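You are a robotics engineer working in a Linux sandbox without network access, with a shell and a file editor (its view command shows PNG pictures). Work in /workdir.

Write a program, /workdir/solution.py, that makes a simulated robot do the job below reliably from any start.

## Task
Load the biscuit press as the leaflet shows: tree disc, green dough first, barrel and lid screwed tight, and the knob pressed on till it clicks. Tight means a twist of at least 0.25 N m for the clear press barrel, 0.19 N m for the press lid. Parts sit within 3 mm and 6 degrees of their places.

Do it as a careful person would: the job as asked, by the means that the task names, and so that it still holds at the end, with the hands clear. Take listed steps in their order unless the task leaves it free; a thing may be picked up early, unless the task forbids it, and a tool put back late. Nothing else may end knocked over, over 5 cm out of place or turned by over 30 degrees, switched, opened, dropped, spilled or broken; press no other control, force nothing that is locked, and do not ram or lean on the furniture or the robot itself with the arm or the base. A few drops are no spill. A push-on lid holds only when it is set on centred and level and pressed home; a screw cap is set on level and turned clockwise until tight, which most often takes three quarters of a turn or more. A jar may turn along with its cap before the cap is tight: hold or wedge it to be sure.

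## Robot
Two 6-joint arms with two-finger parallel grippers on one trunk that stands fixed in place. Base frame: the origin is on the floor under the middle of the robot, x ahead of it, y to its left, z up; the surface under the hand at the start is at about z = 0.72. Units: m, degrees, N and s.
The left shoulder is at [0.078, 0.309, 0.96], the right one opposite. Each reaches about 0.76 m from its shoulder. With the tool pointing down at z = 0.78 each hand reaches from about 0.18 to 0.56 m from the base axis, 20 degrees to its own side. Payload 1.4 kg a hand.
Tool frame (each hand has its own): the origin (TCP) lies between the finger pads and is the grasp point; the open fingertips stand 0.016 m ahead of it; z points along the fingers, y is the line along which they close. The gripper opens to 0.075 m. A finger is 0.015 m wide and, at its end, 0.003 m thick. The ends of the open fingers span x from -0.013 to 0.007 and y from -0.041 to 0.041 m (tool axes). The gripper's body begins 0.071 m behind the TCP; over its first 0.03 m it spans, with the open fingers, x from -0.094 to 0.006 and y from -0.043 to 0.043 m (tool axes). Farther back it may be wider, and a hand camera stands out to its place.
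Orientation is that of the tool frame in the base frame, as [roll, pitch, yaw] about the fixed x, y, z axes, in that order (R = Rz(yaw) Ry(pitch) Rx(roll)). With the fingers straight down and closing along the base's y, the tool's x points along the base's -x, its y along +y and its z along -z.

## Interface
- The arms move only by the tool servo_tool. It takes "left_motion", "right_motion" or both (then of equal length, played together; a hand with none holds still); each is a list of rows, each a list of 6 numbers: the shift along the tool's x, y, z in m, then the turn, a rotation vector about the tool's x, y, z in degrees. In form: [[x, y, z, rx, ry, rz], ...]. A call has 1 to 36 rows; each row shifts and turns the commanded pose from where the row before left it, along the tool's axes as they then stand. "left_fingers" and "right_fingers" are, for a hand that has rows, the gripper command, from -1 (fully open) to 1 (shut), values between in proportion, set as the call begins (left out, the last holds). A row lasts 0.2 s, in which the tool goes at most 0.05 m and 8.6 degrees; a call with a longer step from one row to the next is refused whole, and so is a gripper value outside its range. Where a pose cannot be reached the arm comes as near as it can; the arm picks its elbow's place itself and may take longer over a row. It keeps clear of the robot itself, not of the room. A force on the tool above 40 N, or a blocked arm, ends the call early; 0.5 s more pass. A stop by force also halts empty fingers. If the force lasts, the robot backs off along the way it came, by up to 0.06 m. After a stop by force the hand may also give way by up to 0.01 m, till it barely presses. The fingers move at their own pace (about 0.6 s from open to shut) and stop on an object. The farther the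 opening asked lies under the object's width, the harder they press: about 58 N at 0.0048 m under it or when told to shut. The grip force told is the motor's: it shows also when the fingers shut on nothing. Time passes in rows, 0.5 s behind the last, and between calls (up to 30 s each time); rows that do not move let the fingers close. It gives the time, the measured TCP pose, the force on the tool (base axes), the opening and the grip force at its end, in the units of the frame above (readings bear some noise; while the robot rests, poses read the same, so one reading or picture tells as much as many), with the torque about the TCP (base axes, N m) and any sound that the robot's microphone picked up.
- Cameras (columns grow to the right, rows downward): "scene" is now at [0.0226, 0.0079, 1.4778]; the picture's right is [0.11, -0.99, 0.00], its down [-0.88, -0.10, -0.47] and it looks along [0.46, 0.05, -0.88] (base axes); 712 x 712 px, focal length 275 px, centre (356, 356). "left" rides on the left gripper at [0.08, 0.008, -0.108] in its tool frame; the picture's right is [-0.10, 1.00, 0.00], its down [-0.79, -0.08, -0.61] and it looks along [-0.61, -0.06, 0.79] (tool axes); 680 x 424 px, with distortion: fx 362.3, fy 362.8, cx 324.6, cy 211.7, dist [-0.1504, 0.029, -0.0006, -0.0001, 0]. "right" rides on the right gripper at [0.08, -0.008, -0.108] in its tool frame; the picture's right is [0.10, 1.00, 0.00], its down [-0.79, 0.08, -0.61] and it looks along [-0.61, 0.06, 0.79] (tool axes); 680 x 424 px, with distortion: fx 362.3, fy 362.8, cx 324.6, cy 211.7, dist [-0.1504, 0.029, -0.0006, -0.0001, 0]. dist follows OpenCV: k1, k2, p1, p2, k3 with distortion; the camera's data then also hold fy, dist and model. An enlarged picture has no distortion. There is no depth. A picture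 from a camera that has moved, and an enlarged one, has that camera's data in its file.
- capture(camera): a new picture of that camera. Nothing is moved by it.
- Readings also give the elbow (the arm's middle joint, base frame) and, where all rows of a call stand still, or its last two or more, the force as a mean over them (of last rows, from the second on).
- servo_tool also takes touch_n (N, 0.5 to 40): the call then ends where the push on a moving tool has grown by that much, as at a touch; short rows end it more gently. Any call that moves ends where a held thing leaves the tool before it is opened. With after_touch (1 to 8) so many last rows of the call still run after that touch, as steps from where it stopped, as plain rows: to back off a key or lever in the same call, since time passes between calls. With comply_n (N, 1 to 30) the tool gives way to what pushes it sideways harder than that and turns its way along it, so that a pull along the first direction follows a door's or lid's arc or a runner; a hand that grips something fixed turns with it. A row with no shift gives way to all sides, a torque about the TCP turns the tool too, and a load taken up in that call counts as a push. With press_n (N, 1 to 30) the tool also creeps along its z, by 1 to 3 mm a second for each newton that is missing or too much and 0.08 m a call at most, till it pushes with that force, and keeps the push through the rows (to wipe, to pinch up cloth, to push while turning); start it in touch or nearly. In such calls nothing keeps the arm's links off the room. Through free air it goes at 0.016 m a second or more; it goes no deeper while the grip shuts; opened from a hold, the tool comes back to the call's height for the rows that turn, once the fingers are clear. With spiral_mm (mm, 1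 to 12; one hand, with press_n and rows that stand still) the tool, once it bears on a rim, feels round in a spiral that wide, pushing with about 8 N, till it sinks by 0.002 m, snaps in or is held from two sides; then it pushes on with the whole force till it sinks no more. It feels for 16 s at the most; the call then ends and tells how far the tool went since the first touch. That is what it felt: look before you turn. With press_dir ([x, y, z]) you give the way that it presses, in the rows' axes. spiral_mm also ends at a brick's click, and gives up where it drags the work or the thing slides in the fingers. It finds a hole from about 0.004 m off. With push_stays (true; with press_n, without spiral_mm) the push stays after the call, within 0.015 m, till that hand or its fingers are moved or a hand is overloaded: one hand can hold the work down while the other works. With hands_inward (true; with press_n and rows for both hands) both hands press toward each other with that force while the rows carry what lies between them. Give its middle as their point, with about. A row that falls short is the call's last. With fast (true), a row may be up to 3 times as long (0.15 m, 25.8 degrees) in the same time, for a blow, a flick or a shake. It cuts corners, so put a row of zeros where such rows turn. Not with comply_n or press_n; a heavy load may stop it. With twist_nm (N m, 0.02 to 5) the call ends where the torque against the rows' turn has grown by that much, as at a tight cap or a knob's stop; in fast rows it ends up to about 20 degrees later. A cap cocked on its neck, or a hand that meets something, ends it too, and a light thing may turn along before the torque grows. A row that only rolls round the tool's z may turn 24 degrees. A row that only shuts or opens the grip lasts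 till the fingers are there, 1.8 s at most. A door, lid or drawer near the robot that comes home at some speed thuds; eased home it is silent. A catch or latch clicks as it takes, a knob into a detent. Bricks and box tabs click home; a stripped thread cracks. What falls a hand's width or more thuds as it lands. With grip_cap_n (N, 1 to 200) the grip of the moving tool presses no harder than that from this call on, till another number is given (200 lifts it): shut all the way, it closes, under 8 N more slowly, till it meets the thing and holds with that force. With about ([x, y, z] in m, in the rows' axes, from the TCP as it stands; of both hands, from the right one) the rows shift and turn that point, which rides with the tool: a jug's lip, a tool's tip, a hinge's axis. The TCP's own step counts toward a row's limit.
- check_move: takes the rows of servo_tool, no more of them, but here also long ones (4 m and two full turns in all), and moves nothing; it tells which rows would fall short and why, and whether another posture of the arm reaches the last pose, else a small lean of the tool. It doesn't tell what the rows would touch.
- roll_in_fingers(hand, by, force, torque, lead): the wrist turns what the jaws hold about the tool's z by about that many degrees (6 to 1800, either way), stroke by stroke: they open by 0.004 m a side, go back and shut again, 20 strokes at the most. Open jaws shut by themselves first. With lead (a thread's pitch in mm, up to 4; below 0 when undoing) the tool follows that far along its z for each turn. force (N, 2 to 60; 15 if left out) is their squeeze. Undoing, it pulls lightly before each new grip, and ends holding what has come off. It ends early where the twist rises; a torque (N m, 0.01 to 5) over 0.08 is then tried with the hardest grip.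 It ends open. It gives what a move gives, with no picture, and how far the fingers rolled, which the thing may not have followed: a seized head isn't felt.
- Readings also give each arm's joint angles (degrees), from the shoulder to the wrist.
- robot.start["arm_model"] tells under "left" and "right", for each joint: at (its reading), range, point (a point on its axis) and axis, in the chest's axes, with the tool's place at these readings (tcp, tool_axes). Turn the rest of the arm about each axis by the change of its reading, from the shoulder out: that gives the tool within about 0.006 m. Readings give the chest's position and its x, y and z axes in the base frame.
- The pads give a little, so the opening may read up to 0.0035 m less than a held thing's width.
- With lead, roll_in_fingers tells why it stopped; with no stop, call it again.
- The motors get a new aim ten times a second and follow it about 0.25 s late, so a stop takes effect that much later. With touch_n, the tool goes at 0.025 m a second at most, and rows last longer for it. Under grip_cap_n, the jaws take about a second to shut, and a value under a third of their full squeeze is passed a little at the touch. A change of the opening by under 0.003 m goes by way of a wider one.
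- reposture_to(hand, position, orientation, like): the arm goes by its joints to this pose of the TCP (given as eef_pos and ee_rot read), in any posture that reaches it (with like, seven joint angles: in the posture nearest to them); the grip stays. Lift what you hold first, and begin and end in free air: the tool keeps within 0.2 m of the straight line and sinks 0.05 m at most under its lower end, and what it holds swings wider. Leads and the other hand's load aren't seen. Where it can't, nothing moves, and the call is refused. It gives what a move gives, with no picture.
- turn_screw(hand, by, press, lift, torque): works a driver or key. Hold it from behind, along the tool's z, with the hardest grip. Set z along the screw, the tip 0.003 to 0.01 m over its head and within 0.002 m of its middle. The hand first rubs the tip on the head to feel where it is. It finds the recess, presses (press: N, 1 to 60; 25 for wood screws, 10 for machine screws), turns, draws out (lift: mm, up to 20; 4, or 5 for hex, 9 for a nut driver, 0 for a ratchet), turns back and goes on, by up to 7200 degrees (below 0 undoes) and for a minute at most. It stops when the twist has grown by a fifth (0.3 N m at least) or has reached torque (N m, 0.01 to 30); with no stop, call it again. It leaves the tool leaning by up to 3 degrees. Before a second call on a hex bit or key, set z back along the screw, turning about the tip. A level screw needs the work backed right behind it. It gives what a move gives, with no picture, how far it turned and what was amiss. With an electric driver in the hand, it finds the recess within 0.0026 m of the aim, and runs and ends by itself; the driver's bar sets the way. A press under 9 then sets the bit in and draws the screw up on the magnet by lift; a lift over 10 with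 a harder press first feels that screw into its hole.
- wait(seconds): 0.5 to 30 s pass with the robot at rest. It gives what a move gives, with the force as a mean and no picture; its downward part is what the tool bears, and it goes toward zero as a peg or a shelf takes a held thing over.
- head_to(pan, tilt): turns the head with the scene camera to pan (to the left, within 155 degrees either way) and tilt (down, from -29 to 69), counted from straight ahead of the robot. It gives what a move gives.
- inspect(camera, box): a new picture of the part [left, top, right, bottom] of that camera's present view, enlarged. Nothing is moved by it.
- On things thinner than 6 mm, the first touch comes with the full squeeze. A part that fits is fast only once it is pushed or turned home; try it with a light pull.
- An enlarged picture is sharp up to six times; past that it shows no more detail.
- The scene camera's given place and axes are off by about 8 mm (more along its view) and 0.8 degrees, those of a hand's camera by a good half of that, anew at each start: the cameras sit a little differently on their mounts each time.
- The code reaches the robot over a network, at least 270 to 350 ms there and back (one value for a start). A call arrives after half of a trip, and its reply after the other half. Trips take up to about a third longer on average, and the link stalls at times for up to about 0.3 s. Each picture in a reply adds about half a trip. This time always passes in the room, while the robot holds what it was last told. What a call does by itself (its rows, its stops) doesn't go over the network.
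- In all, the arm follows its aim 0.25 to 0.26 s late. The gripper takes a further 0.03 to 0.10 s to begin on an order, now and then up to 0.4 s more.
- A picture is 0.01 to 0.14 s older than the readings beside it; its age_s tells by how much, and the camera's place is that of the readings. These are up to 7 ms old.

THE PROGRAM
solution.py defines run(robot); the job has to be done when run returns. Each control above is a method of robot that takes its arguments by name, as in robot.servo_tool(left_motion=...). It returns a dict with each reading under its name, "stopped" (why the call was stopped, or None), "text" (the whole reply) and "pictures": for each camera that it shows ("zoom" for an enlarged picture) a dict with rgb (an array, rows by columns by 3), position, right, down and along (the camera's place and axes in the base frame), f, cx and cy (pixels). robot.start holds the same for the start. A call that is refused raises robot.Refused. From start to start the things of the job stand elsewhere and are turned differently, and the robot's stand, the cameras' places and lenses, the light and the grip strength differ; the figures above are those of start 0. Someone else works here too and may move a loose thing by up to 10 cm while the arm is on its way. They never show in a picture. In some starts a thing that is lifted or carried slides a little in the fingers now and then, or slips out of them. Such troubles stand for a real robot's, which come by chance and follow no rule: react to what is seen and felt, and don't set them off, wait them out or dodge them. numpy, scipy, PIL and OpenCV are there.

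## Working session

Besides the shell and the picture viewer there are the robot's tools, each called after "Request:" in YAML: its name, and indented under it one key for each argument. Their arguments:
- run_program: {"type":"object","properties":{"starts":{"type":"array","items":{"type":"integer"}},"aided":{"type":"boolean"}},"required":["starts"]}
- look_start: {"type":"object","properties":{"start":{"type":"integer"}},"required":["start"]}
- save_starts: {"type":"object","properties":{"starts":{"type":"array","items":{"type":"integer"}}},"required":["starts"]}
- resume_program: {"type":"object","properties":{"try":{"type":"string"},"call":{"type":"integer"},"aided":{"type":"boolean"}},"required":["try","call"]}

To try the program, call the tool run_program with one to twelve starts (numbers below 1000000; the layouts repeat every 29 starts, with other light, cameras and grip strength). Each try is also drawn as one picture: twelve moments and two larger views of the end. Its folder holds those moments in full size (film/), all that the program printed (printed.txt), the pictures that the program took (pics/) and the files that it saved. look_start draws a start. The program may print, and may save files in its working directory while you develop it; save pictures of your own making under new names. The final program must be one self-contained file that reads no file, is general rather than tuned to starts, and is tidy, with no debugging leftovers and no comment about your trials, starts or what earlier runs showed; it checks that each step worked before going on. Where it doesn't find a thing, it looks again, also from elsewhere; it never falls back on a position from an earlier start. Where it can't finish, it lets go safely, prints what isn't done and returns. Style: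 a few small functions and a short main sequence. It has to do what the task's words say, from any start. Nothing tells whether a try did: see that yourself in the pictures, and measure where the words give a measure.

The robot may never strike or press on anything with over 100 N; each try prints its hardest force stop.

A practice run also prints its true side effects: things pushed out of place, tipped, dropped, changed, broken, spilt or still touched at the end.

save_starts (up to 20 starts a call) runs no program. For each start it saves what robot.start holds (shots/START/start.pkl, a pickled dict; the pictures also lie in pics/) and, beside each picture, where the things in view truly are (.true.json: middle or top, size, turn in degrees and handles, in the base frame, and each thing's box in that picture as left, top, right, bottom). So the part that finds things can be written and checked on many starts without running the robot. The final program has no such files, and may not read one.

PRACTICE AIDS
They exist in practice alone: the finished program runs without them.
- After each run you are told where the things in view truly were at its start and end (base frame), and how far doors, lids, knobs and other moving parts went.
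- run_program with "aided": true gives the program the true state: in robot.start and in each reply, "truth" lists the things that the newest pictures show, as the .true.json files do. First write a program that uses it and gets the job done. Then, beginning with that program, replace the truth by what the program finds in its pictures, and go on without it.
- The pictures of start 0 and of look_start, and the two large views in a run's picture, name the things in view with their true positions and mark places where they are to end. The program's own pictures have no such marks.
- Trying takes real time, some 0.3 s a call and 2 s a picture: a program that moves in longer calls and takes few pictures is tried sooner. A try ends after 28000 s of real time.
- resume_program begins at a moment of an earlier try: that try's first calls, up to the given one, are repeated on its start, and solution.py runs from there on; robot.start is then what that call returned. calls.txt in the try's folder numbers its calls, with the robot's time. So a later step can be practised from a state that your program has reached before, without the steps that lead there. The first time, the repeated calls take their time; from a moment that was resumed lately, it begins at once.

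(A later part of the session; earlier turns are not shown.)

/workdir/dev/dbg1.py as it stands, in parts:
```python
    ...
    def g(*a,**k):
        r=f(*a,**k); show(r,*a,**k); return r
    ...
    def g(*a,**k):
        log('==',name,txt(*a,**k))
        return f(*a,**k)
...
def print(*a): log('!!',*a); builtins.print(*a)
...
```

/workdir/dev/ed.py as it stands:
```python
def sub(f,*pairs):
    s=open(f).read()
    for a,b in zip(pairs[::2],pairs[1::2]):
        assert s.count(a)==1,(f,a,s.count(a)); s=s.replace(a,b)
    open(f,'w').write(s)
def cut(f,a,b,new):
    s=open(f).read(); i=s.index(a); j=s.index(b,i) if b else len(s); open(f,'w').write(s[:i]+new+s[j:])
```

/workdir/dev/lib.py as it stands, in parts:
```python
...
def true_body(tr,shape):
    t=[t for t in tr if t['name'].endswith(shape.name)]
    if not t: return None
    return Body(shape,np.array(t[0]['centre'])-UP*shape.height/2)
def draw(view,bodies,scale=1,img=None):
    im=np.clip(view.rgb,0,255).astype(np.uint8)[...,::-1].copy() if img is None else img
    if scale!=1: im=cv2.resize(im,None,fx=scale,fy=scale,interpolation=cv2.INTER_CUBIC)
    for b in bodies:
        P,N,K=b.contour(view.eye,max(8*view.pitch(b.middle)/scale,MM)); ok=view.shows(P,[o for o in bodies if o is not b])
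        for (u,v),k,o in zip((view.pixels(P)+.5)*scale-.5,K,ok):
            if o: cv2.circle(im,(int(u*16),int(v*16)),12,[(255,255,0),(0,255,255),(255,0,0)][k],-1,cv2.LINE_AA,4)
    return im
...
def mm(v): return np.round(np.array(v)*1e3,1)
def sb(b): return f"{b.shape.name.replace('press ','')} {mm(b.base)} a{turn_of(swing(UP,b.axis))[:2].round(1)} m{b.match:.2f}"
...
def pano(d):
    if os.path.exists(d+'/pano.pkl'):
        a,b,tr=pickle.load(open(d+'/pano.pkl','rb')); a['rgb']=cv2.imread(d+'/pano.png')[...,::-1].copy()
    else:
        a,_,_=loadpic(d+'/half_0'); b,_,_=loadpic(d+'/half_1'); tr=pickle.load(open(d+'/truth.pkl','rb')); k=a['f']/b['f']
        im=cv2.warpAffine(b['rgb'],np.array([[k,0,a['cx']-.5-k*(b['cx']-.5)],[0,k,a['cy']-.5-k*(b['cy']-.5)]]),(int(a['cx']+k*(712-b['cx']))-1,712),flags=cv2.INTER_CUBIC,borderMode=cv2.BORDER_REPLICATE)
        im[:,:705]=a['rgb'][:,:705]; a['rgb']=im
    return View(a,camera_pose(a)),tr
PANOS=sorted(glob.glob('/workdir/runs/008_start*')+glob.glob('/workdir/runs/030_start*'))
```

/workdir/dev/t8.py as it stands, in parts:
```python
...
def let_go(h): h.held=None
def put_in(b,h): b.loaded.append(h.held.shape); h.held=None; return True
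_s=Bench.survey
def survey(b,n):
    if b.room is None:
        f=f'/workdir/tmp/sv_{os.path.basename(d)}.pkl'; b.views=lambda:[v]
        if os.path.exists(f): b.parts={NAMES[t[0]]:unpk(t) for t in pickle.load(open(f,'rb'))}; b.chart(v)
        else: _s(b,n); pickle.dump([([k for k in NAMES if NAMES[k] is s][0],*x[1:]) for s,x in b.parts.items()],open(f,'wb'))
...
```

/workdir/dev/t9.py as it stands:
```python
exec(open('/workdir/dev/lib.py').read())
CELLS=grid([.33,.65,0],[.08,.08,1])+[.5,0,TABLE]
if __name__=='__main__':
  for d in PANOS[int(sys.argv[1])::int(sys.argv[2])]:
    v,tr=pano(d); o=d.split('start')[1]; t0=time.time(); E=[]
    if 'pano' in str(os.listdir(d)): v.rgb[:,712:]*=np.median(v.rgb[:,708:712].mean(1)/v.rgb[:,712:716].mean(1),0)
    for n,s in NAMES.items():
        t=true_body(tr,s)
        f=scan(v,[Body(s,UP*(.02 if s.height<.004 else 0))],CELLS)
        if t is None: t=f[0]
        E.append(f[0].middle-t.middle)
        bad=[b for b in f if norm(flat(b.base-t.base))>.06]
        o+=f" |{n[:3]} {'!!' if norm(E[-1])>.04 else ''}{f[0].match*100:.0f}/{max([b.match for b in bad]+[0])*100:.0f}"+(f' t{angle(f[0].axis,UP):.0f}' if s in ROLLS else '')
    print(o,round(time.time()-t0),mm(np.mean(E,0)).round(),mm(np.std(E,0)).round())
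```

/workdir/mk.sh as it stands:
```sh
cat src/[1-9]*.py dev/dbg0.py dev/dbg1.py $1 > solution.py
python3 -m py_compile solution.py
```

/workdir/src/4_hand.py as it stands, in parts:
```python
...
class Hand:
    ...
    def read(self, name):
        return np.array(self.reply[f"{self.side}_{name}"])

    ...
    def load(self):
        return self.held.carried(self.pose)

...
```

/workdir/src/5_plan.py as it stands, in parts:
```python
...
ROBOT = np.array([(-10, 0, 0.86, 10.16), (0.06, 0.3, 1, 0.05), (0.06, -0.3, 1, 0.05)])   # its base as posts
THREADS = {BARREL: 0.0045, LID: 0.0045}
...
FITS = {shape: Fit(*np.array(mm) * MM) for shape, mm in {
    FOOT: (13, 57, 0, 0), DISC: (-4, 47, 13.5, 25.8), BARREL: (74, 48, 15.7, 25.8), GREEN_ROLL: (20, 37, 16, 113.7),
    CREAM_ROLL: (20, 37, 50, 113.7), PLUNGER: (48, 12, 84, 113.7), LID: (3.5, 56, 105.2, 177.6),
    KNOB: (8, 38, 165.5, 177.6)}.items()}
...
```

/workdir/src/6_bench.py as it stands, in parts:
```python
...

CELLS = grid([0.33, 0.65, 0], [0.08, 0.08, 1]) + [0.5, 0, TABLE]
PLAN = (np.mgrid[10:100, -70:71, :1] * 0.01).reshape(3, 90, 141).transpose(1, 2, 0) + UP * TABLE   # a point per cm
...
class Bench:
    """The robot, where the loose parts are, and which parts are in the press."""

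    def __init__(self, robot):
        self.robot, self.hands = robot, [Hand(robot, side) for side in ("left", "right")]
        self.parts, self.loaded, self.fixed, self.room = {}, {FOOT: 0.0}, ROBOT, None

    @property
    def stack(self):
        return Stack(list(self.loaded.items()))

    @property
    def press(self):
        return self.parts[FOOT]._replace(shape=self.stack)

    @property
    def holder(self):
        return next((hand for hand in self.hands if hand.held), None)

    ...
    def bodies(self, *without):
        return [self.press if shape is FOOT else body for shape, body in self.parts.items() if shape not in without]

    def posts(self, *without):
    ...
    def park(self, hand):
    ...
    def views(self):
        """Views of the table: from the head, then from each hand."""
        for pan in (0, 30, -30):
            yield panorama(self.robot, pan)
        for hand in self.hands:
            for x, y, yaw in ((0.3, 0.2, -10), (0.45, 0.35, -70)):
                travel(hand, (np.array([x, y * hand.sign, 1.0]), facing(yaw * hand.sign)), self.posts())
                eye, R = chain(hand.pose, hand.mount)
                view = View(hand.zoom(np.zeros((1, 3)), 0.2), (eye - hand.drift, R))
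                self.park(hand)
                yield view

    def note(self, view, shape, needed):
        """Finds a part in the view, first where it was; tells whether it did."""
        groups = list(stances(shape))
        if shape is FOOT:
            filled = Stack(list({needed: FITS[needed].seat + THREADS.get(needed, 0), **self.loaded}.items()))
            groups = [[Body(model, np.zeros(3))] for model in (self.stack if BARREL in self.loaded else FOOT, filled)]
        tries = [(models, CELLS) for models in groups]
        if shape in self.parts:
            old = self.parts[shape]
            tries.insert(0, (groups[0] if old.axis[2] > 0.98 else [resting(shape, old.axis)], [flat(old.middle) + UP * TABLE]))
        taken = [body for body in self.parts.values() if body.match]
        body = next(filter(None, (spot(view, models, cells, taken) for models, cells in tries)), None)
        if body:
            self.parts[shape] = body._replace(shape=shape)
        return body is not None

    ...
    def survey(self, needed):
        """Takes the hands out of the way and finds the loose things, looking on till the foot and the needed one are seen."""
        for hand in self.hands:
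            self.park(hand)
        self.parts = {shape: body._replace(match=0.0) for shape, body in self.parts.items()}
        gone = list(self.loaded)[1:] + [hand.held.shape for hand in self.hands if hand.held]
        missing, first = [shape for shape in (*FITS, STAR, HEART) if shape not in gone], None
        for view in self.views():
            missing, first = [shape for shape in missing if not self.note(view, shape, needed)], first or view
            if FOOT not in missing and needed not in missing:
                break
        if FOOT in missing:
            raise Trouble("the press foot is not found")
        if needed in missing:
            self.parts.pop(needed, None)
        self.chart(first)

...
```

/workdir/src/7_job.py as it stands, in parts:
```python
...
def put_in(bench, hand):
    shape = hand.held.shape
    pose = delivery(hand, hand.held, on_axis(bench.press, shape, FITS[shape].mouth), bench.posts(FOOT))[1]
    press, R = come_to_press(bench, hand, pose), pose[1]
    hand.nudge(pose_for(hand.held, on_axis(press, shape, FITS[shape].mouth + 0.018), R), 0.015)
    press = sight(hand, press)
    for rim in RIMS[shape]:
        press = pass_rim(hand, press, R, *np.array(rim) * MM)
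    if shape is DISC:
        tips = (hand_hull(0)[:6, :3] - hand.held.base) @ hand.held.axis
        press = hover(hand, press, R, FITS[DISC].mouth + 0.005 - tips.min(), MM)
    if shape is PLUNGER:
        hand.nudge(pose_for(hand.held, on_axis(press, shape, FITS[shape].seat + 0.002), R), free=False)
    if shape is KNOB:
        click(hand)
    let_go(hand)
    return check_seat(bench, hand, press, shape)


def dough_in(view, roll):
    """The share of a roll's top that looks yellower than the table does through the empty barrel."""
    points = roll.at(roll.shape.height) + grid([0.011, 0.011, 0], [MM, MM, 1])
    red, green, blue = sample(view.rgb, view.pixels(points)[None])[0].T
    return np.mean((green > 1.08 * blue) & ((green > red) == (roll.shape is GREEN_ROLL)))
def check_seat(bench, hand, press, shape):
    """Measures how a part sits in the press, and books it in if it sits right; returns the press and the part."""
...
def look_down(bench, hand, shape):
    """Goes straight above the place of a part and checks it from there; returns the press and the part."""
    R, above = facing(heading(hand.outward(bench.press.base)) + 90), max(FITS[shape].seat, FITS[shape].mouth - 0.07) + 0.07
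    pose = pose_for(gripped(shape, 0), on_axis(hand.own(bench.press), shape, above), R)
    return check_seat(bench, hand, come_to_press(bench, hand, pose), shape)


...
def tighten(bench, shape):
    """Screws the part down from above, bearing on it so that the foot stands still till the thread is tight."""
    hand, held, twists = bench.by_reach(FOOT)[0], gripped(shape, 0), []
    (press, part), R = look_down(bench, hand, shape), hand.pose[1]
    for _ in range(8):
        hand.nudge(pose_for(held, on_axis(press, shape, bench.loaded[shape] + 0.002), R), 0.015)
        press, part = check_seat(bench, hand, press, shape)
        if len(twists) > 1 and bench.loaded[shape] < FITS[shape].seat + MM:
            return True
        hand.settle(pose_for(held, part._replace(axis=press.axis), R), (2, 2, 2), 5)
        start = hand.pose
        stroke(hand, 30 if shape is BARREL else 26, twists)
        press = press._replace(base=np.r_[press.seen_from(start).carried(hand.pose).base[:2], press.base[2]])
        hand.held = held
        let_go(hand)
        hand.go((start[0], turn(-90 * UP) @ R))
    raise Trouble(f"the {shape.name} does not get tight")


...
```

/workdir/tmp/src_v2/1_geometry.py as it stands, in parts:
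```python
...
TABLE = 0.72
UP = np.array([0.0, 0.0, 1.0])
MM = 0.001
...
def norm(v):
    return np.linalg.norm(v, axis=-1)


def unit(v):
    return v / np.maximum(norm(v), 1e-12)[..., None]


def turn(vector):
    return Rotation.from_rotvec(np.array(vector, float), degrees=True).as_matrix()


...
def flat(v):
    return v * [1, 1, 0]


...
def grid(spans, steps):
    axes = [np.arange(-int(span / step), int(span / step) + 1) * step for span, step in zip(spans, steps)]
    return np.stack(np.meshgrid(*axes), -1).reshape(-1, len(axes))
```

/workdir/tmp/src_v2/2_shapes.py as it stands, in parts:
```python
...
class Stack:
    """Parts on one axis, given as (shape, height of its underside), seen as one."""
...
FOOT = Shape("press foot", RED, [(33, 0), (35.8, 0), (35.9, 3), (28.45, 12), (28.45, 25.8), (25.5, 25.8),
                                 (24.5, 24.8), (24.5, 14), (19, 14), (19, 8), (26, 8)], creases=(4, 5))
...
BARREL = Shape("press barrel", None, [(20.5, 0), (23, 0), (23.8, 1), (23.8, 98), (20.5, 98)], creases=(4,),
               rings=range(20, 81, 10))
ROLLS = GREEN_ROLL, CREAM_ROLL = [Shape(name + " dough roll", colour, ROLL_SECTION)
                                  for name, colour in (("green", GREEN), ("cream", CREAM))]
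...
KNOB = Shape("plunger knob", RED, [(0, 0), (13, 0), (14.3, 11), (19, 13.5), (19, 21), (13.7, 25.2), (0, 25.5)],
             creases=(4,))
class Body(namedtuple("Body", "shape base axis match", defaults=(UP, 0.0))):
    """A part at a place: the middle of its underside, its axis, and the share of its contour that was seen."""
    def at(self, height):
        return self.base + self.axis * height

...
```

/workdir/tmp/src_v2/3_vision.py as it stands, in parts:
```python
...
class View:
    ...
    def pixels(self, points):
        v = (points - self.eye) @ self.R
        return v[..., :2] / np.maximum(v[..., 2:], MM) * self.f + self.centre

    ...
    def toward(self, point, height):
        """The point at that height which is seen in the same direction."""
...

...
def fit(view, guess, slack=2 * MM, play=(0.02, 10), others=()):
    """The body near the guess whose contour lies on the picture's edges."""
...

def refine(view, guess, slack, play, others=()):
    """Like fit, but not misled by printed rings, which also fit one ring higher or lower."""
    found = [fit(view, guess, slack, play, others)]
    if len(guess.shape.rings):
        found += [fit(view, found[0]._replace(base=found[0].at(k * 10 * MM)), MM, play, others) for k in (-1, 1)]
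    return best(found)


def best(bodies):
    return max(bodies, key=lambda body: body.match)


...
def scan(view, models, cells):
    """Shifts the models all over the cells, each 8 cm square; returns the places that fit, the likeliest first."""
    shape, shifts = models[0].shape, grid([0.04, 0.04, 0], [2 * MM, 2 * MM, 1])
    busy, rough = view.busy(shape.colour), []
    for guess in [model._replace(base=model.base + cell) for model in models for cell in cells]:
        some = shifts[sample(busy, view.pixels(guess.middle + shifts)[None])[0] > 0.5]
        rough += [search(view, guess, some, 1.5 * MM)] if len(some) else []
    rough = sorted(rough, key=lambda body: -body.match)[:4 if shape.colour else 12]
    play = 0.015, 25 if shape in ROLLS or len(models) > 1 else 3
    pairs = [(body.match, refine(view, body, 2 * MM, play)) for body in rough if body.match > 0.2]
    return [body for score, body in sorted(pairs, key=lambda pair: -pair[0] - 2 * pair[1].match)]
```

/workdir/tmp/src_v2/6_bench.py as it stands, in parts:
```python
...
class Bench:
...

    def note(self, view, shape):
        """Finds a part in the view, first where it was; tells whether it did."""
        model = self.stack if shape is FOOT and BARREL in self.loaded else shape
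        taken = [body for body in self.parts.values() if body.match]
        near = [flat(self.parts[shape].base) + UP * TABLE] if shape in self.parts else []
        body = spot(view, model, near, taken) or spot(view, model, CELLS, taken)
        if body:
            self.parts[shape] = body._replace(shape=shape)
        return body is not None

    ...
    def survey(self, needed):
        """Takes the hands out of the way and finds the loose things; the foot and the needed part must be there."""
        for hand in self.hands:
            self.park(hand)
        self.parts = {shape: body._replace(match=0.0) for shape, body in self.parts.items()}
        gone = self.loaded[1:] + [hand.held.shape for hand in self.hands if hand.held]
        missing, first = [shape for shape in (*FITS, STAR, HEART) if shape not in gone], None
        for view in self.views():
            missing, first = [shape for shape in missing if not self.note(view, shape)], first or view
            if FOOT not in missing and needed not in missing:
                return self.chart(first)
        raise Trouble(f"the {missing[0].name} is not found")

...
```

```bash
cd /workdir; python3 - <<'E'
exec(open('dev/ed.py').read())
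sub('src/6_bench.py','''    @property
    def stack(self):
        return Stack(list(self.loaded.items()))
''','''    def stack(self, *more):
        """The loaded parts, and more as they would sit if just put in."""
        return Stack(list({**{shape: FITS[shape].seat + THREADS.get(shape, 0) for shape in more}, **self.loaded}.items()))
''','self.parts[FOOT]._replace(shape=self.stack)','self.parts[FOOT]._replace(shape=self.stack())',
'''        return [self.press if shape is FOOT else body for shape, body in self.parts.items() if shape not in without]
''','''        return [body._replace(shape=self.stack(self.needed)) if shape is FOOT else body
                for shape, body in self.parts.items() if shape not in without]
''','self.parts, self.loaded, self.fixed, self.room = {}, {FOOT: 0.0}, ROBOT, None','self.parts, self.loaded, self.needed, self.fixed, self.room = {}, {FOOT: 0.0}, FOOT, ROBOT, None',
'def note(self, view, shape, needed)','def note(self, view, shape)','self.note(view, shape, needed)','self.note(view, shape)',
'''            filled = Stack(list({needed: FITS[needed].seat + THREADS.get(needed, 0), **self.loaded}.items()))
            groups = [[Body(model, np.zeros(3))] for model in (self.stack if BARREL in self.loaded else FOOT, filled)]
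''','''            models = self.stack() if BARREL in self.loaded else FOOT, self.stack(self.needed)
            groups = [[Body(model, np.zeros(3))] for model in models]
''','''        for hand in self.hands:
            self.park(hand)
        self.parts =''','''        self.needed = needed
        for hand in self.hands:
            self.park(hand)
        self.parts =''')
sub('src/7_job.py','''    return check_seat(bench, hand, press, shape)


def dough''','''    try:
        return check_seat(bench, hand, press, shape)
    except Trouble:
        return look_down(bench, hand, shape)


def dough''','turn(-90 * UP) @ R))','turn(-90 * UP) @ start[1]))')
sub('dev/t8.py','b.loaded.append(h.held.shape)','b.loaded[h.held.shape]=FITS[h.held.shape].seat','    if b.room is None:','    b.needed=n\n    if b.room is None:')
E
sh mk.sh; rm -f tmp/sv_*.pkl; (python3 dev/t8.py 0 2 > tmp/a.txt 2>&1 & python3 dev/t8.py 1 2 > tmp/b.txt 2>&1; wait); grep -v ^done tmp/a.txt tmp/b.txt -h | sed 's/ | /|/g'
```

```text
0 |foo l15 s59 ->[32  0]|tre l15 s57|bar l40 s54 ->[40 10]|bar l15 s59|gre l25 s57|cre l15 s59|plu r15 s59|lid r30 s55|kno l45 s46 8.1
12 |foo r15 s59 ->[32 -2]|tre l15 s56|bar r15 s59|gre l30 s57|cre r40 s46|plu l15 s58|lid l20 s56|kno l15 s59 8.5
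14 |foo l20 s58 ->[32  0]|tre l15 s58|bar r35 s54 ->[ 37 -33]|bar r15 s59|gre l45 s54|cre r45 s54|plu r15 s59|lid r15 s57|kno r15 s59 6.6
Traceback (most recent call last):
  File "/workdir/dev/t8.py", line 21, in <module>
    o=''; t0=time.time(); run(FR(k)); print(k,o,round(time.time()-t0,1))
                          ~~~^^^^^^^
  File "<string>", line 1202, in run
  File "<string>", line 1191, in persist
  File "<string>", line 1176, in load
  File "<string>", line 1124, in look_down
  File "<string>", line 1030, in come_to_press
  File "<string>", line 397, in seek
  File "<string>", line 391, in locate
AttributeError: 'NoneType' object has no attribute 'eye'
1 |foo r15 s59 ->[32  4]|tre l15 s57|bar r25 s58 ->[ 40 -11]|bar r15 s59|gre l40 s53|cre l45 s54|plu l15 s59|lid l15 s56|kno l25 s57 8.3
13 |foo l15 s59 ->[35  1]|tre l15 s58|bar r35 s54 ->[ 37 -26]|bar r15 s59|gre l45 s54|cre r25 s58|plu r15 s59|lid l0 s49|kno r15 s59 8.8
15 |foo l0 s53 ->[32 -5]|tre l15 s57|bar l15 s59|gre l15 s59|cre l30 s50 ->[39 23]|cre l15 s59|plu r40 s56 ->[ 43 -18]|plu r15 s59|lid l15 s57|kno l25 s58 10.1
17 |foo l15 s59 ->[ 32 -11]|tre r15 s58|bar r15 s59|gre l20 s58|cre l15 s59|plu r30 s56|lid r15 s57|kno l20 s58 8.7
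6 |foo r5 s56 ->[32 -7]|tre l25 s56|bar r15 s59|gre l45 s50|cre l20 s58|plu r45 s51 ->[ 39 -22]|plu r15 s59|lid r15 s57|kno r20 s58 7.5
9 |foo r15 s59 ->[32  0]|tre l15 s58|bar l30 s56 ->[34 16]|bar l15 s59|gre l40 s51|cre l45 s46|plu r25 s58|lid l15 s56|kno l15 s59 6.9
3 |foo l15 s59 ->[32  0]|tre l15 s58|bar l25 s58 ->[35 15]|bar l15 s59|gre l15 s57|cre l15 s59|plu l30 s40|lid r20 s56|kno r15 s59 9.3
8 |foo r15 s58 ->[32 12]|tre l15 s56|bar r20 s57 ->[41 -9]|bar r15 s59|gre r30 s56|cre l15 s59|plu r20 s58|lid r35 s54|kno r25 s58 8.7
11 |foo r20 s56 ->[32  0]|tre l15 s58|bar r15 s59|gre l40 s55|cre l20 s58|plu r35 s54 ->[ 37 -16]|plu r15 s59|lid r15 s57|kno l15 s56 7.8
16 |foo r15 s59 ->[32  0]|tre l15 s57|bar l15 s59|gre l15 s59|cre l30 s49 ->[32 13]|cre r15 s58|plu r20 s59|lid l25 s55|kno l15 s59 9.9
```

```bash
cd /workdir; (python3 dev/t9.py 0 2 > tmp/a.txt 2>&1 & python3 dev/t9.py 1 2 > tmp/b.txt 2>&1; wait); cat tmp/a.txt tmp/b.txt | sed 's/ |/|/g; s/ \[.*//; s/|sta[^|]*|hea[^|]*//'; python3 - <<'E'
import pickle
print([(t[0],round(t[3],2)) for t in pickle.load(open('/workdir/tmp/sv_008_start16.pkl','rb'))])
E
```

```text
0|foo 74/30|tre 87/58|bar 65/27|gre 94/49 t21|cre 86/35 t3|lid 94/0|kno 91/54|plu 91/51 5
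12|foo 84/45|tre 90/0|bar 69/28|gre 98/0 t2|cre 96/0 t2|lid 93/60|kno 94/46|plu 78/50 5
14|foo 83/0|tre 98/0|bar 75/32|gre 95/43 t2|cre 95/0 t1|lid 96/48|kno 88/28|plu 90/61 4
16|foo 81/49|tre 98/0|bar !!41/28|gre 91/0 t3|cre 98/0 t2|lid 94/40|kno 92/43|plu 93/53 5
4|foo 84/0|tre 96/0|bar 53/32|gre 98/0 t2|cre 94/0 t4|lid 95/52|kno 93/51|plu 92/58 5
7|foo 83/41|tre 92/0|bar 79/39|gre 97/57 t3|cre 84/0 t0|lid 96/57|kno 79/71|plu 87/59 4
31|foo 84/0|tre 85/44|bar 73/37|gre 100/0 t1|cre 97/0 t2|lid 95/61|kno 84/0|plu 92/71 4
34|foo 83/34|tre 100/40|bar 66/27|gre 85/58 t1|cre 100/0 t0|lid 95/53|kno 89/52|plu 94/42 5
39|foo 89/43|tre 89/0|bar 69/31|gre 96/56 t3|cre 94/0 t3|lid 95/54|kno 91/51|plu 91/59 5
44|foo 82/34|tre 92/0|bar 68/29|gre 100/49 t0|cre 100/0 t2|lid 95/55|kno 86/50|plu 90/57 6
47|foo 81/35|tre 93/0|bar 69/25|gre 100/39 t4|cre 87/0 t4|lid 95/47|kno 86/45|plu 92/63 5
1|foo 82/39|tre 100/0|bar 70/29|gre 97/0 t1|cre 90/0 t1|lid 93/49|kno 95/50|plu 88/53 5
13|foo 79/47|tre 95/0|bar 78/33|gre 96/47 t14|cre 94/0 t7|lid 94/49|kno 89/50|plu 86/59 4
15|foo 86/33|tre 91/0|bar 65/26|gre 100/48 t2|cre 98/51 t2|lid 95/49|kno 85/31|plu 92/49 6
17|foo 83/50|tre 87/0|bar 74/27|gre 98/44 t2|cre 97/0 t1|lid 94/47|kno 88/54|plu 84/52 5
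6|foo 83/36|tre 87/0|bar 63/30|gre 95/44 t3|cre 100/0 t1|lid 87/53|kno 82/36|plu 87/62 4
9|foo 83/0|tre 100/0|bar 70/25|gre 81/0 t3|cre 67/0 t1|lid 94/51|kno 88/0|plu 89/60 4
32|foo 77/44|tre 100/0|bar 69/28|gre 98/47 t2|cre 92/0 t4|lid 95/38|kno 88/0|plu 87/50 5
37|foo 86/49|tre 83/54|bar 73/26|gre 85/36 t1|cre 92/0 t1|lid 95/51|kno 88/41|plu 93/53 5
40|foo 79/42|tre 88/0|bar 74/28|gre 97/43 t2|cre 91/0 t1|lid 91/38|kno 94/32|plu 91/63 5
45|foo 82/50|tre 100/0|bar 67/28|gre 95/0 t2|cre 100/0 t1|lid 97/39|kno 88/41|plu 95/51 6
[('foot', np.float64(0.81)), ('tree', np.float64(0.98)), ('green', np.float64(0.91)), ('cream', np.float64(0.98)), ('plunger', np.float64(0.93)), ('lid', np.float64(0.94)), ('knob', np.float64(0.92)), ('star', np.float64(1.0)), ('heart', np.float64(0.97))]
```

```bash
cd /workdir; cat > dev/t11.py <<'E'
exec(open('/workdir/dev/lib.py').read())
ims=[]
for d,s in (('008_start16',BARREL),('008_start4',BARREL),('008_start9',CREAM_ROLL),('008_start7',KNOB)):
    v,tr=pano('/workdir/runs/'+d); t=true_body(tr,s); f=scan(v,[Body(s,UP*0)],CELLS)
    print(d,mm(t.base),[sb(b) for b in f[:4]])
    u=v.pixels(f[0].middle).astype(int)*3; im=draw(v,f[:1],3); ims.append(cv2.copyMakeBorder(im,200,200,200,200,0)[u[1]:u[1]+400,u[0]+40:u[0]+360])
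cv2.imwrite('/workdir/tmp/m.png',np.hstack(ims))
E
python3 dev/t11.py
```

```text
008_start16 [336. 208. 720.] ['barrel [366.5 241.2 678.9] a[-1.9  0.4] m0.41', 'barrel [411.8  72.  659.7] a[ 0.9 -0.4] m0.28', 'barrel [408.3  70.7 674.6] a[0.2 0.6] m0.26', 'barrel [404.5 340.4 711.7] a[-0.4 -0.8] m0.26']
008_start4 [405. -27. 720.] ['barrel [412.1 -28.4 736. ] a[-0.2 -0.8] m0.53', 'barrel [ 636.3 -630.   727.7] a[ 0.2 -0.7] m0.32', 'barrel [ 843.2 -566.8  726.6] a[ 2.2 -0.7] m0.29', 'barrel [ 749.7 -627.4  702.9] a[ 2.4 -1.6] m0.28']
008_start9 [670.  127.  720.1] ['cream dough roll [698.1 138.2 720.2] a[-0.7 -0.4] m0.67', 'cream dough roll [698.  138.2 720.1] a[-0.7  0.1] m0.68']
008_start7 [ 392.  -437.   720.2] ['plunger knob [ 386.1 -452.4  723.9] a[-0.4 -0.1] m0.79', 'plunger knob [ 843.4 -136.2  718.1] a[-0.4 -0.4] m0.71', 'plunger knob [841.3  43.8 717.6] a[-0.2  0.3] m0.42']
```

View /workdir/tmp/m.png

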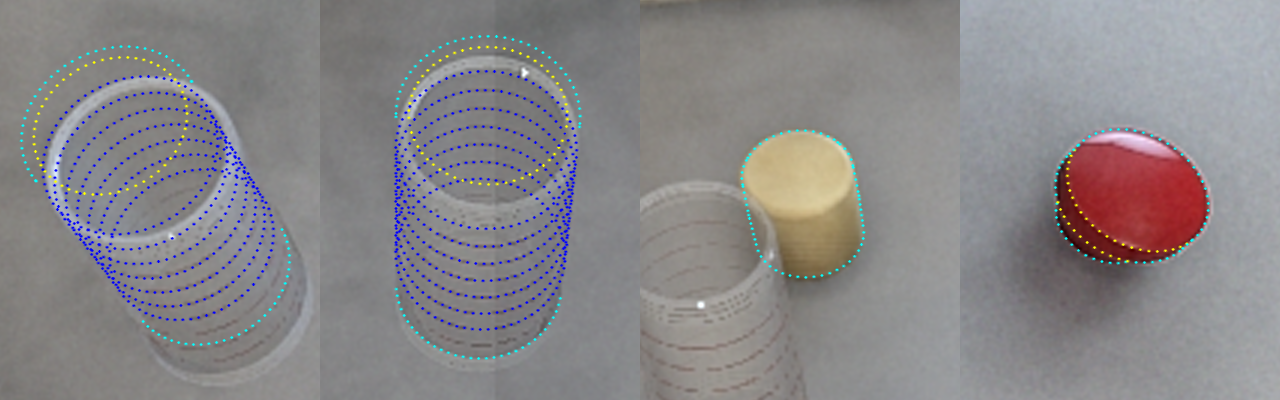

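```bash
cd /workdir; python3 - <<'E'
exec(open('dev/ed.py').read())
cut('src/3_vision.py','def refine(','def best(','''def refine(view, guess, slack, play, others=()):
    """Like fit, but not misled by printed rings, which also fit some rings higher or lower."""
    found, before = fit(view, guess, slack, play, others), 0.2
    while len(guess.shape.rings) and found.match > before + 0.03:
        shifted = [fit(view, found._replace(base=found.at(k * MM)), MM, play, others) for k in (-20, -10, -5, 5, 10)]
        found, before = best([found, *shifted]), found.match
    return found


''')
sub('src/6_bench.py','CELLS = grid([0.33, 0.65, 0], [0.08, 0.08, 1]) + [0.5, 0, TABLE]','CELLS = np.mgrid[18:75:8, -64:65:8, :1].reshape(3, -1).T * 0.01 + UP * TABLE')
sub('dev/t9.py','CELLS=grid([.33,.65,0],[.08,.08,1])+[.5,0,TABLE]\n','')
E
(python3 dev/t9.py 0 2 > tmp/a.txt 2>&1 & python3 dev/t9.py 1 2 > tmp/b.txt 2>&1; wait); cat tmp/a.txt tmp/b.txt | sed 's/ |foo.*|bar/ /; s/|gre.*|plu [^ ]*//; s/ \[.*//' | tr '\n' ';'
```

```text
0  65/52  5;12  72/23  4;14  76/27  4;16  !!50/30  5;4  68/32  5;7  79/48  4;31  73/39  4;34  66/28  5;39  69/35  6;44  68/28  6;47  69/23  5;1  71/31  5;13  79/49  6;15  65/24  5;17  74/33  5;6  63/30  3;9  70/25  4;32  69/25  5;37  73/26  5;40  74/29  5;45  68/28  5;
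```

```bash
cd /workdir; python3 - <<'E'
exec(open('dev/ed.py').read())
cut('src/3_vision.py','def refine(','def best(','''def refine(view, guess, slack, play, others=()):
    """Like fit, but not misled by printed rings, which also fit one ring higher or lower."""
    found = [fit(view, guess, slack, play, others)]
    if len(guess.shape.rings):
        found += [fit(view, found[0]._replace(base=found[0].at(k * 10 * MM)), MM, play, others) for k in (-1, 1)]
    return best(found)


''')
sub('src/3_vision.py','''    play = 0.015, 25''','''    if len(shape.rings):
        rough += [body._replace(base=view.toward(body.at(k * MM), body.base[2])) for body in rough[:2]
                  for k in (-24, -16, -8, 8, 16, 24)]
    play = 0.015, 25''')
E
cat > dev/t12.py <<'E'
exec(open('/workdir/dev/lib.py').read())
for d in PANOS[int(sys.argv[1])::int(sys.argv[2])]:
    v,tr=pano(d); o=d.split('start')[1]+':'; t=true_body(tr,BARREL)
    if 'pano' in str(os.listdir(d)): v.rgb[:,712:]*=np.median(v.rgb[:,708:712].mean(1)/v.rgb[:,712:716].mean(1),0)
    for j in ([0,0,0],[.0211,.0307,0],[.0505,.0114,0]):
        f=scan(v,[Body(BARREL,UP*0)],CELLS+j); bad=[b for b in f if norm(flat(b.base-t.base))>.07]
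        o+=f" {'!!' if norm(f[0].base-t.base)>.04 else ''}{f[0].match*100:.0f}/{max([b.match for b in bad]+[0])*100:.0f}"
    print(o)
E
(python3 dev/t12.py 0 2 > tmp/a.txt 2>&1 & python3 dev/t12.py 1 2 > tmp/b.txt 2>&1; wait); cat tmp/a.txt tmp/b.txt | tr '\n' ';'
```

```text
0: 65/27 65/28 65/28;12: 70/28 70/28 69/29;14: 76/26 76/27 76/28;16: !!41/28 44/28 64/27;4: 68/32 67/29 68/29;7: 79/33 79/32 79/40;31: 73/34 73/34 73/35;34: 66/30 66/27 66/27;39: 69/31 69/31 69/31;44: 68/29 68/30 68/29;47: 69/26 69/26 69/25;1: 71/29 71/30 71/28;13: 79/35 79/35 79/33;15: 65/26 65/29 65/32;17: 74/32 74/31 74/29;6: 63/30 64/26 63/26;9: 70/25 70/32 70/26;32: 69/25 69/25 69/27;37: 73/26 73/26 73/28;40: 74/30 72/30 71/33;45: 67/29 68/28 67/29;
```

```bash
cd /workdir; sed -i 's/for k in (-24, -16, -8, 8, 16, 24)\]/for k in range(-22, 23, 4)]/' src/3_vision.py; (python3 dev/t12.py 0 2 > tmp/a.txt 2>&1 & python3 dev/t12.py 1 2 > tmp/b.txt 2>&1; wait); cat tmp/a.txt tmp/b.txt | tr '\n' ';'; sh mk.sh
```

```text
0: 65/27 65/28 65/28;12: 70/28 70/28 70/29;14: 76/26 76/27 76/28;16: !!41/29 44/28 64/28;4: 67/32 67/29 67/29;7: 79/33 79/32 79/44;31: 73/35 73/35 73/35;34: 66/30 66/27 66/27;39: 69/31 69/31 69/31;44: 68/29 68/30 68/29;47: 69/26 69/26 69/26;1: 71/32 71/31 71/32;13: 79/36 79/36 79/33;15: 65/26 65/29 65/32;17: 74/32 74/30 74/30;6: 63/30 63/26 63/26;9: 70/25 70/32 70/26;32: 69/25 69/25 69/26;37: 73/26 73/26 73/28;40: 75/30 75/30 74/33;45: 67/29 68/29 67/29;
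```

```bash
cd /workdir; cat > dev/t13.py <<'E'
exec(open('/workdir/dev/lib.py').read())
v,tr=pano('/workdir/runs/008_start16'); t=true_body(tr,BARREL)
_r=refine
def refine(view,g,*a):
    r=_r(view,g,*a)
    if norm(g.base-t.base)<.08: print(mm(g.base),round(g.match,2),'->',sb(r))
    return r
for j in ([0,0,0],[.0505,.0114,0]): scan(v,[Body(BARREL,UP*0)],CELLS+j); print()
E
python3 dev/t13.py
```

```text
[352. 232. 720.] 0.34 -> barrel [366.5 241.2 678.9] a[-1.9  0.4] m0.41

[338.5 221.4 720. ] 0.34 -> barrel [338.8 223.  717.6] a[ 0.9 -0.2] m0.64
[352.5 231.4 720. ] 0.34 -> barrel [366.2 241.1 679.5] a[-1.7  0.3] m0.39
[329.7 215.2 720. ] 0.34 -> barrel [338.6 223.3 707.6] a[ 1.1 -0.1] m0.46
[331.3 216.3 720. ] 0.34 -> barrel [316.4 209.3 766.3] a[ 3.3 -1.5] m0.42
[332.8 217.4 720. ] 0.34 -> barrel [338.7 223.  717.7] a[ 1.  -0.2] m0.64
[334.4 218.5 720. ] 0.34 -> barrel [338.7 223.  717.7] a[ 1.  -0.2] m0.64
[336.1 219.7 720. ] 0.34 -> barrel [338.8 223.  717.6] a[ 0.9 -0.2] m0.64
[337.7 220.8 720. ] 0.34 -> barrel [338.8 223.  717.6] a[ 0.9 -0.2] m0.64
[339.3 222.  720. ] 0.34 -> barrel [338.8 223.  717.6] a[ 0.9 -0.2] m0.64
[341.  223.2 720. ] 0.34 -> barrel [338.7 223.  717.7] a[ 0.9 -0.2] m0.64
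[342.7 224.4 720. ] 0.34 -> barrel [338.7 223.  717.7] a[ 0.9 -0.2] m0.64
[344.4 225.6 720. ] 0.34 -> barrel [338.7 223.  717.7] a[ 0.9 -0.2] m0.64
[346.1 226.8 720. ] 0.34 -> barrel [339. 223. 727.] a[ 0.9 -0.2] m0.48
[347.8 228.  720. ] 0.34 -> barrel [339.  222.9 727.1] a[ 0.9 -0.2] m0.49
```

```bash
cd /workdir; python3 - <<'E'
exec(open('dev/ed.py').read())
cut('src/3_vision.py','''    if len(shape.rings):
        rough +=''',None,'''    play = 0.015, 25 if shape in ROLLS or len(models) > 1 else 3
    pairs = [(body, refine(view, body, 2 * MM, play)) for body in rough if body.match > 0.2]
    for body, _ in sorted(pairs, key=lambda pair: -pair[1].match)[:2 if len(shape.rings) else 0]:
        along = unit(view.toward(body.middle, body.base[2]) - body.base)
        pairs += [(body, refine(view, body._replace(base=body.base + along * k * MM), 2 * MM, play))
                  for k in (-18, -12, -6, 6, 12, 18)]
    return [body for _, body in sorted(pairs, key=lambda pair: -pair[0].match - 2 * pair[1].match)]


''')
E
(python3 dev/t12.py 0 2 > tmp/a.txt 2>&1 & python3 dev/t12.py 1 2 > tmp/b.txt 2>&1; wait); cat tmp/a.txt tmp/b.txt | grep -E '^(16|4|7):|!!| [0-5][0-9]/' | tr '\n' ';'; sh mk.sh
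```

```text
16: 64/28 64/28 64/27;4: 68/35 68/29 68/29;7: 79/33 79/32 79/33;
```

Request:
run_program:
  starts: [1,2,3,4]
  aided: true

```text
start 1: the program ran to its end; ended at 313 s after 137 calls; force stops 0; side effects: none; picture: runs/033_start1/film.png
truly, at the start (base frame, m): biscuit press foot middle [0.413, 0.009, 0.733], turned -49.0 degrees; tree disc middle [0.365, 0.343, 0.741], turned -101.0 degrees; green dough roll middle [0.68, 0.175, 0.737], turned -79.0 degrees; press plunger middle [0.506, 0.097, 0.767], turned 123.0 degrees; clear press barrel middle [0.536, -0.056, 0.769], turned -134.0 degrees; press lid middle [0.47, 0.177, 0.728], turned 81.0 degrees; plunger knob middle [0.274, -0.21, 0.733], turned 170.0 degrees; star disc middle [0.349, 0.265, 0.741], turned -101.0 degrees; disc holder middle [0.365, 0.343, 0.73], turned -11.0 degrees; heart disc middle [0.381, 0.422, 0.741], turned -101.0 degrees; dough board middle [0.56, 0.31, 0.724], turned 0.0 degrees
truly, at the end (base frame, m): biscuit press foot middle [0.323, -0.005, 0.733], turned -60.0 degrees; tree disc middle [0.322, -0.005, 0.735], turned 149.0 degrees; green dough roll middle [0.68, 0.175, 0.737], turned -79.0 degrees; cream dough roll middle [0.695, 0.377, 0.737], turned 17.0 degrees; press plunger middle [0.325, 0.145, 0.767], turned 123.0 degrees; clear press barrel middle [0.536, -0.056, 0.769], turned -134.0 degrees; press lid middle [0.47, 0.177, 0.728], turned 81.0 degrees; plunger knob middle [0.274, -0.21, 0.733], turned 170.0 degrees; heart disc middle [0.381, 0.422, 0.741], turned -101.0 degrees; disc holder middle [0.365, 0.343, 0.73], turned -11.0 degrees; star disc middle [0.349, 0.265, 0.741], turned -101.0 degrees; dough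 board middle [0.56, 0.31, 0.724], turned 0.0 degrees; icing pen pack middle [0.45, -0.84, 0.75], turned -95.0 degrees
load press barrel: there is no room to grip the press barrel
load press barrel: a pose is out of reach
load press barrel: a pose is out of reach
load press barrel: a pose is out of reach
load press barrel: a pose is out of reach
load press barrel: a pose is out of reach
load press barrel: a pose is out of reach
load press barrel: a pose is out of reach
load press barrel: a pose is out of reach
not done: load press barrel, tighten press barrel, load green dough roll, load cream dough roll, load press plunger, load press lid, tighten press lid, load plunger knob

start 2: the program crashed; ended at 265 s after 138 calls; force stops 0; side effects: press barrel is still touched; picture: runs/033_start2/film.png
truly, at the start (base frame, m): biscuit press foot middle [0.473, 0.039, 0.733], turned 33.0 degrees; tree disc middle [0.508, 0.219, 0.741], turned -89.0 degrees; green dough roll middle [0.385, 0.173, 0.737], turned 141.0 degrees; cream dough roll middle [0.703, -0.068, 0.737], turned 10.0 degrees; press plunger middle [0.57, -0.088, 0.767], turned -177.0 degrees; clear press barrel middle [0.702, 0.193, 0.769], turned 52.0 degrees; press lid middle [0.531, -0.163, 0.728], turned 143.0 degrees; plunger knob middle [0.625, -0.189, 0.733], turned -12.0 degrees; star disc middle [0.51, 0.139, 0.741], turned -89.0 degrees; disc holder middle [0.508, 0.219, 0.73], turned 1.0 degrees; heart disc middle [0.506, 0.299, 0.741], turned -89.0 degrees; dough board middle [0.61, 0.21, 0.724], turned 0.0 degrees
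truly, at the end (base frame, m): biscuit press foot middle [0.314, -0.003, 0.733], turned 14.0 degrees; tree disc middle [0.313, -0.003, 0.735], turned -67.0 degrees; green dough roll middle [0.385, 0.173, 0.737], turned 141.0 degrees; cream dough roll middle [0.703, -0.068, 0.737], turned 10.0 degrees; press plunger middle [0.318, -0.175, 0.767], turned -147.0 degrees; clear press barrel middle [0.235, 0.315, 0.743], turned -95.0 degrees; press lid middle [0.531, -0.163, 0.728], turned 143.0 degrees; plunger knob middle [0.625, -0.189, 0.733], turned -12.0 degrees; heart disc middle [0.506, 0.299, 0.741], turned -89.0 degrees; disc holder middle [0.508, 0.219, 0.73], turned 1.0 degrees; star disc middle [0.51, 0.139, 0.741], turned -89.0 degrees; dough board middle [0.61, 0.21, 0.724], turned 0.0 degrees
load press barrel: no way leads there
load press barrel: the left arm was stopped
load press barrel: no way leads there
load press barrel: no way leads there
load press barrel: no way leads there
load press barrel: no way leads there
load press barrel: no way leads there
load press barrel: no way leads there
load press barrel: no way leads there
Traceback (most recent call last):
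  File "solution.py", line 1300, in run
    import time; SPY=Spy(robot); t0=time.time(); _run(SPY); log('real',round(time.time()-t0),'cpu',round(time.process_time()))
                                                 ~~~~^^^^^
  File "solution.py", line 1203, in run
    bench.park(hand)
    ~~~~~~~~~~^^^^^^
  File "solution.py", line 829, in park
    travel(hand, pose, self.posts(), None if hand.held else WIDEST)
    ~~~~~~^^^^^^^^^^^^^^^^^^^^^^^^^^^^^^^^^^^^^^^^^^^^^^^^^^^^^^^^^
  File "solution.py", line 736, in travel
    start, end = raised(hand, hand.pose, height), raised(hand, pose, height)
                 ~~~~~~^^^^^^^^^^^^^^^^^^^^^^^^^
  File "solution.py", line 729, in raised
    raise Trouble("no way leads there")
<run_path>.Trouble: no way leads there

start 3: the program crashed; ended at 144 s after 86 calls; force stops 0; side effects: none; picture: runs/033_start3/film.png
truly, at the start (base frame, m): biscuit press foot middle [0.343, 0.131, 0.733], turned -151.0 degrees; tree disc middle [0.316, 0.344, 0.741], turned -119.0 degrees; green dough roll middle [0.484, 0.151, 0.737], turned 41.0 degrees; cream dough roll middle [0.493, 0.088, 0.737], turned -12.0 degrees; press plunger middle [0.628, 0.193, 0.767], turned 85.0 degrees; clear press barrel middle [0.524, 0.025, 0.769], turned -89.0 degrees; press lid middle [0.581, -0.196, 0.728], turned 151.0 degrees; plunger knob middle [0.451, -0.123, 0.733], turned 80.0 degrees; star disc middle [0.277, 0.274, 0.741], turned -119.0 degrees; disc holder middle [0.316, 0.344, 0.73], turned -29.0 degrees; heart disc middle [0.354, 0.415, 0.741], turned -119.0 degrees; dough board middle [0.51, 0.31, 0.724], turned 0.0 degrees
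truly, at the end (base frame, m): biscuit press foot middle [0.317, 0.002, 0.733], turned -171.0 degrees; tree disc middle [0.316, 0.002, 0.735], turned 150.0 degrees; green dough roll middle [0.484, 0.151, 0.737], turned 41.0 degrees; cream dough roll middle [0.322, -0.17, 0.737], turned 14.0 degrees; press plunger middle [0.628, 0.193, 0.767], turned 85.0 degrees; clear press barrel middle [0.524, 0.025, 0.769], turned -89.0 degrees; press lid middle [0.581, -0.196, 0.728], turned 151.0 degrees; plunger knob middle [0.451, -0.123, 0.733], turned 80.0 degrees; icing pen pack middle [0.4, -0.84, 0.75], turned -95.0 degrees; sprinkle tin middle [0.31, -0.88, 0.753], turned -90.0 degrees; star disc middle [0.277, 0.274, 0.741], turned -119.0 degrees
load press barrel: no way leads there
load press barrel: no way leads there
load press barrel: no way leads there
load press barrel: no way leads there
load press barrel: no way leads there
load press barrel: no way leads there
load press barrel: no way leads there
load press barrel: no way leads there
load press barrel: no way leads there
Traceback (most recent call last):
  File "solution.py", line 1300, in run
    import time; SPY=Spy(robot); t0=time.time(); _run(SPY); log('real',round(time.time()-t0),'cpu',round(time.process_time()))
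                                                 ~~~~^^^^^
  File "solution.py", line 1203, in run
    bench.park(hand)
    ~~~~~~~~~~^^^^^^
  File "solution.py", line 829, in park
    travel(hand, pose, self.posts(), None if hand.held else WIDEST)
    ~~~~~~^^^^^^^^^^^^^^^^^^^^^^^^^^^^^^^^^^^^^^^^^^^^^^^^^^^^^^^^^
  File "solution.py", line 736, in travel
    start, end = raised(hand, hand.pose, height), raised(hand, pose, height)
                                                  ~~~~~~^^^^^^^^^^^^^^^^^^^^
  File "solution.py", line 729, in raised
    raise Trouble("no way leads there")
<run_path>.Trouble: no way leads there

start 4: the program ran to its end; ended at 2581 s after 494 calls; force stops 0; side effects: none; picture: runs/033_start4/film.png
truly, at the start (base frame, m): biscuit press foot middle [0.48, -0.143, 0.733], turned -148.0 degrees; tree disc middle [0.66, 0.073, 0.741], turned -135.0 degrees; green dough roll middle [0.594, -0.075, 0.737], turned 109.0 degrees; cream dough roll middle [0.519, 0.049, 0.737], turned 55.0 degrees; press plunger middle [0.499, -0.264, 0.767], turned 116.0 degrees; clear press barrel middle [0.405, -0.027, 0.769], turned -84.0 degrees; press lid middle [0.463, -0.432, 0.728], turned 17.0 degrees; plunger knob middle [0.308, -0.101, 0.733], turned -43.0 degrees
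truly, at the end (base frame, m): biscuit press foot middle [0.306, 0.019, 0.733], turned -55.0 degrees; tree disc middle [0.306, 0.02, 0.735], turned -155.0 degrees; green dough roll middle [0.594, -0.075, 0.737], turned 109.0 degrees; cream dough roll middle [0.519, 0.049, 0.737], turned 55.0 degrees; press plunger middle [0.418, -0.177, 0.767], turned 137.0 degrees; clear press barrel middle [0.405, -0.027, 0.769], turned -84.0 degrees; press lid middle [0.358, -0.314, 0.728], turned 40.0 degrees; plunger knob middle [0.308, -0.101, 0.733], turned -43.0 degrees
set_out press foot: the press foot is not seen where it should be
load press barrel: the press is not seen where it should be
load press barrel: the press is not seen where it should be
load press barrel: the press is not seen where it should be
load press barrel: the press is not seen where it should be
load press barrel: the press is not seen where it should be
load press barrel: the press is not seen where it should be
load press barrel: the press is not seen where it should be
load press barrel: the press is not seen where it should be
not done: load press barrel, tighten press barrel, load green dough roll, load cream dough roll, load press plunger, load press lid, tighten press lid, load plunger knob
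```

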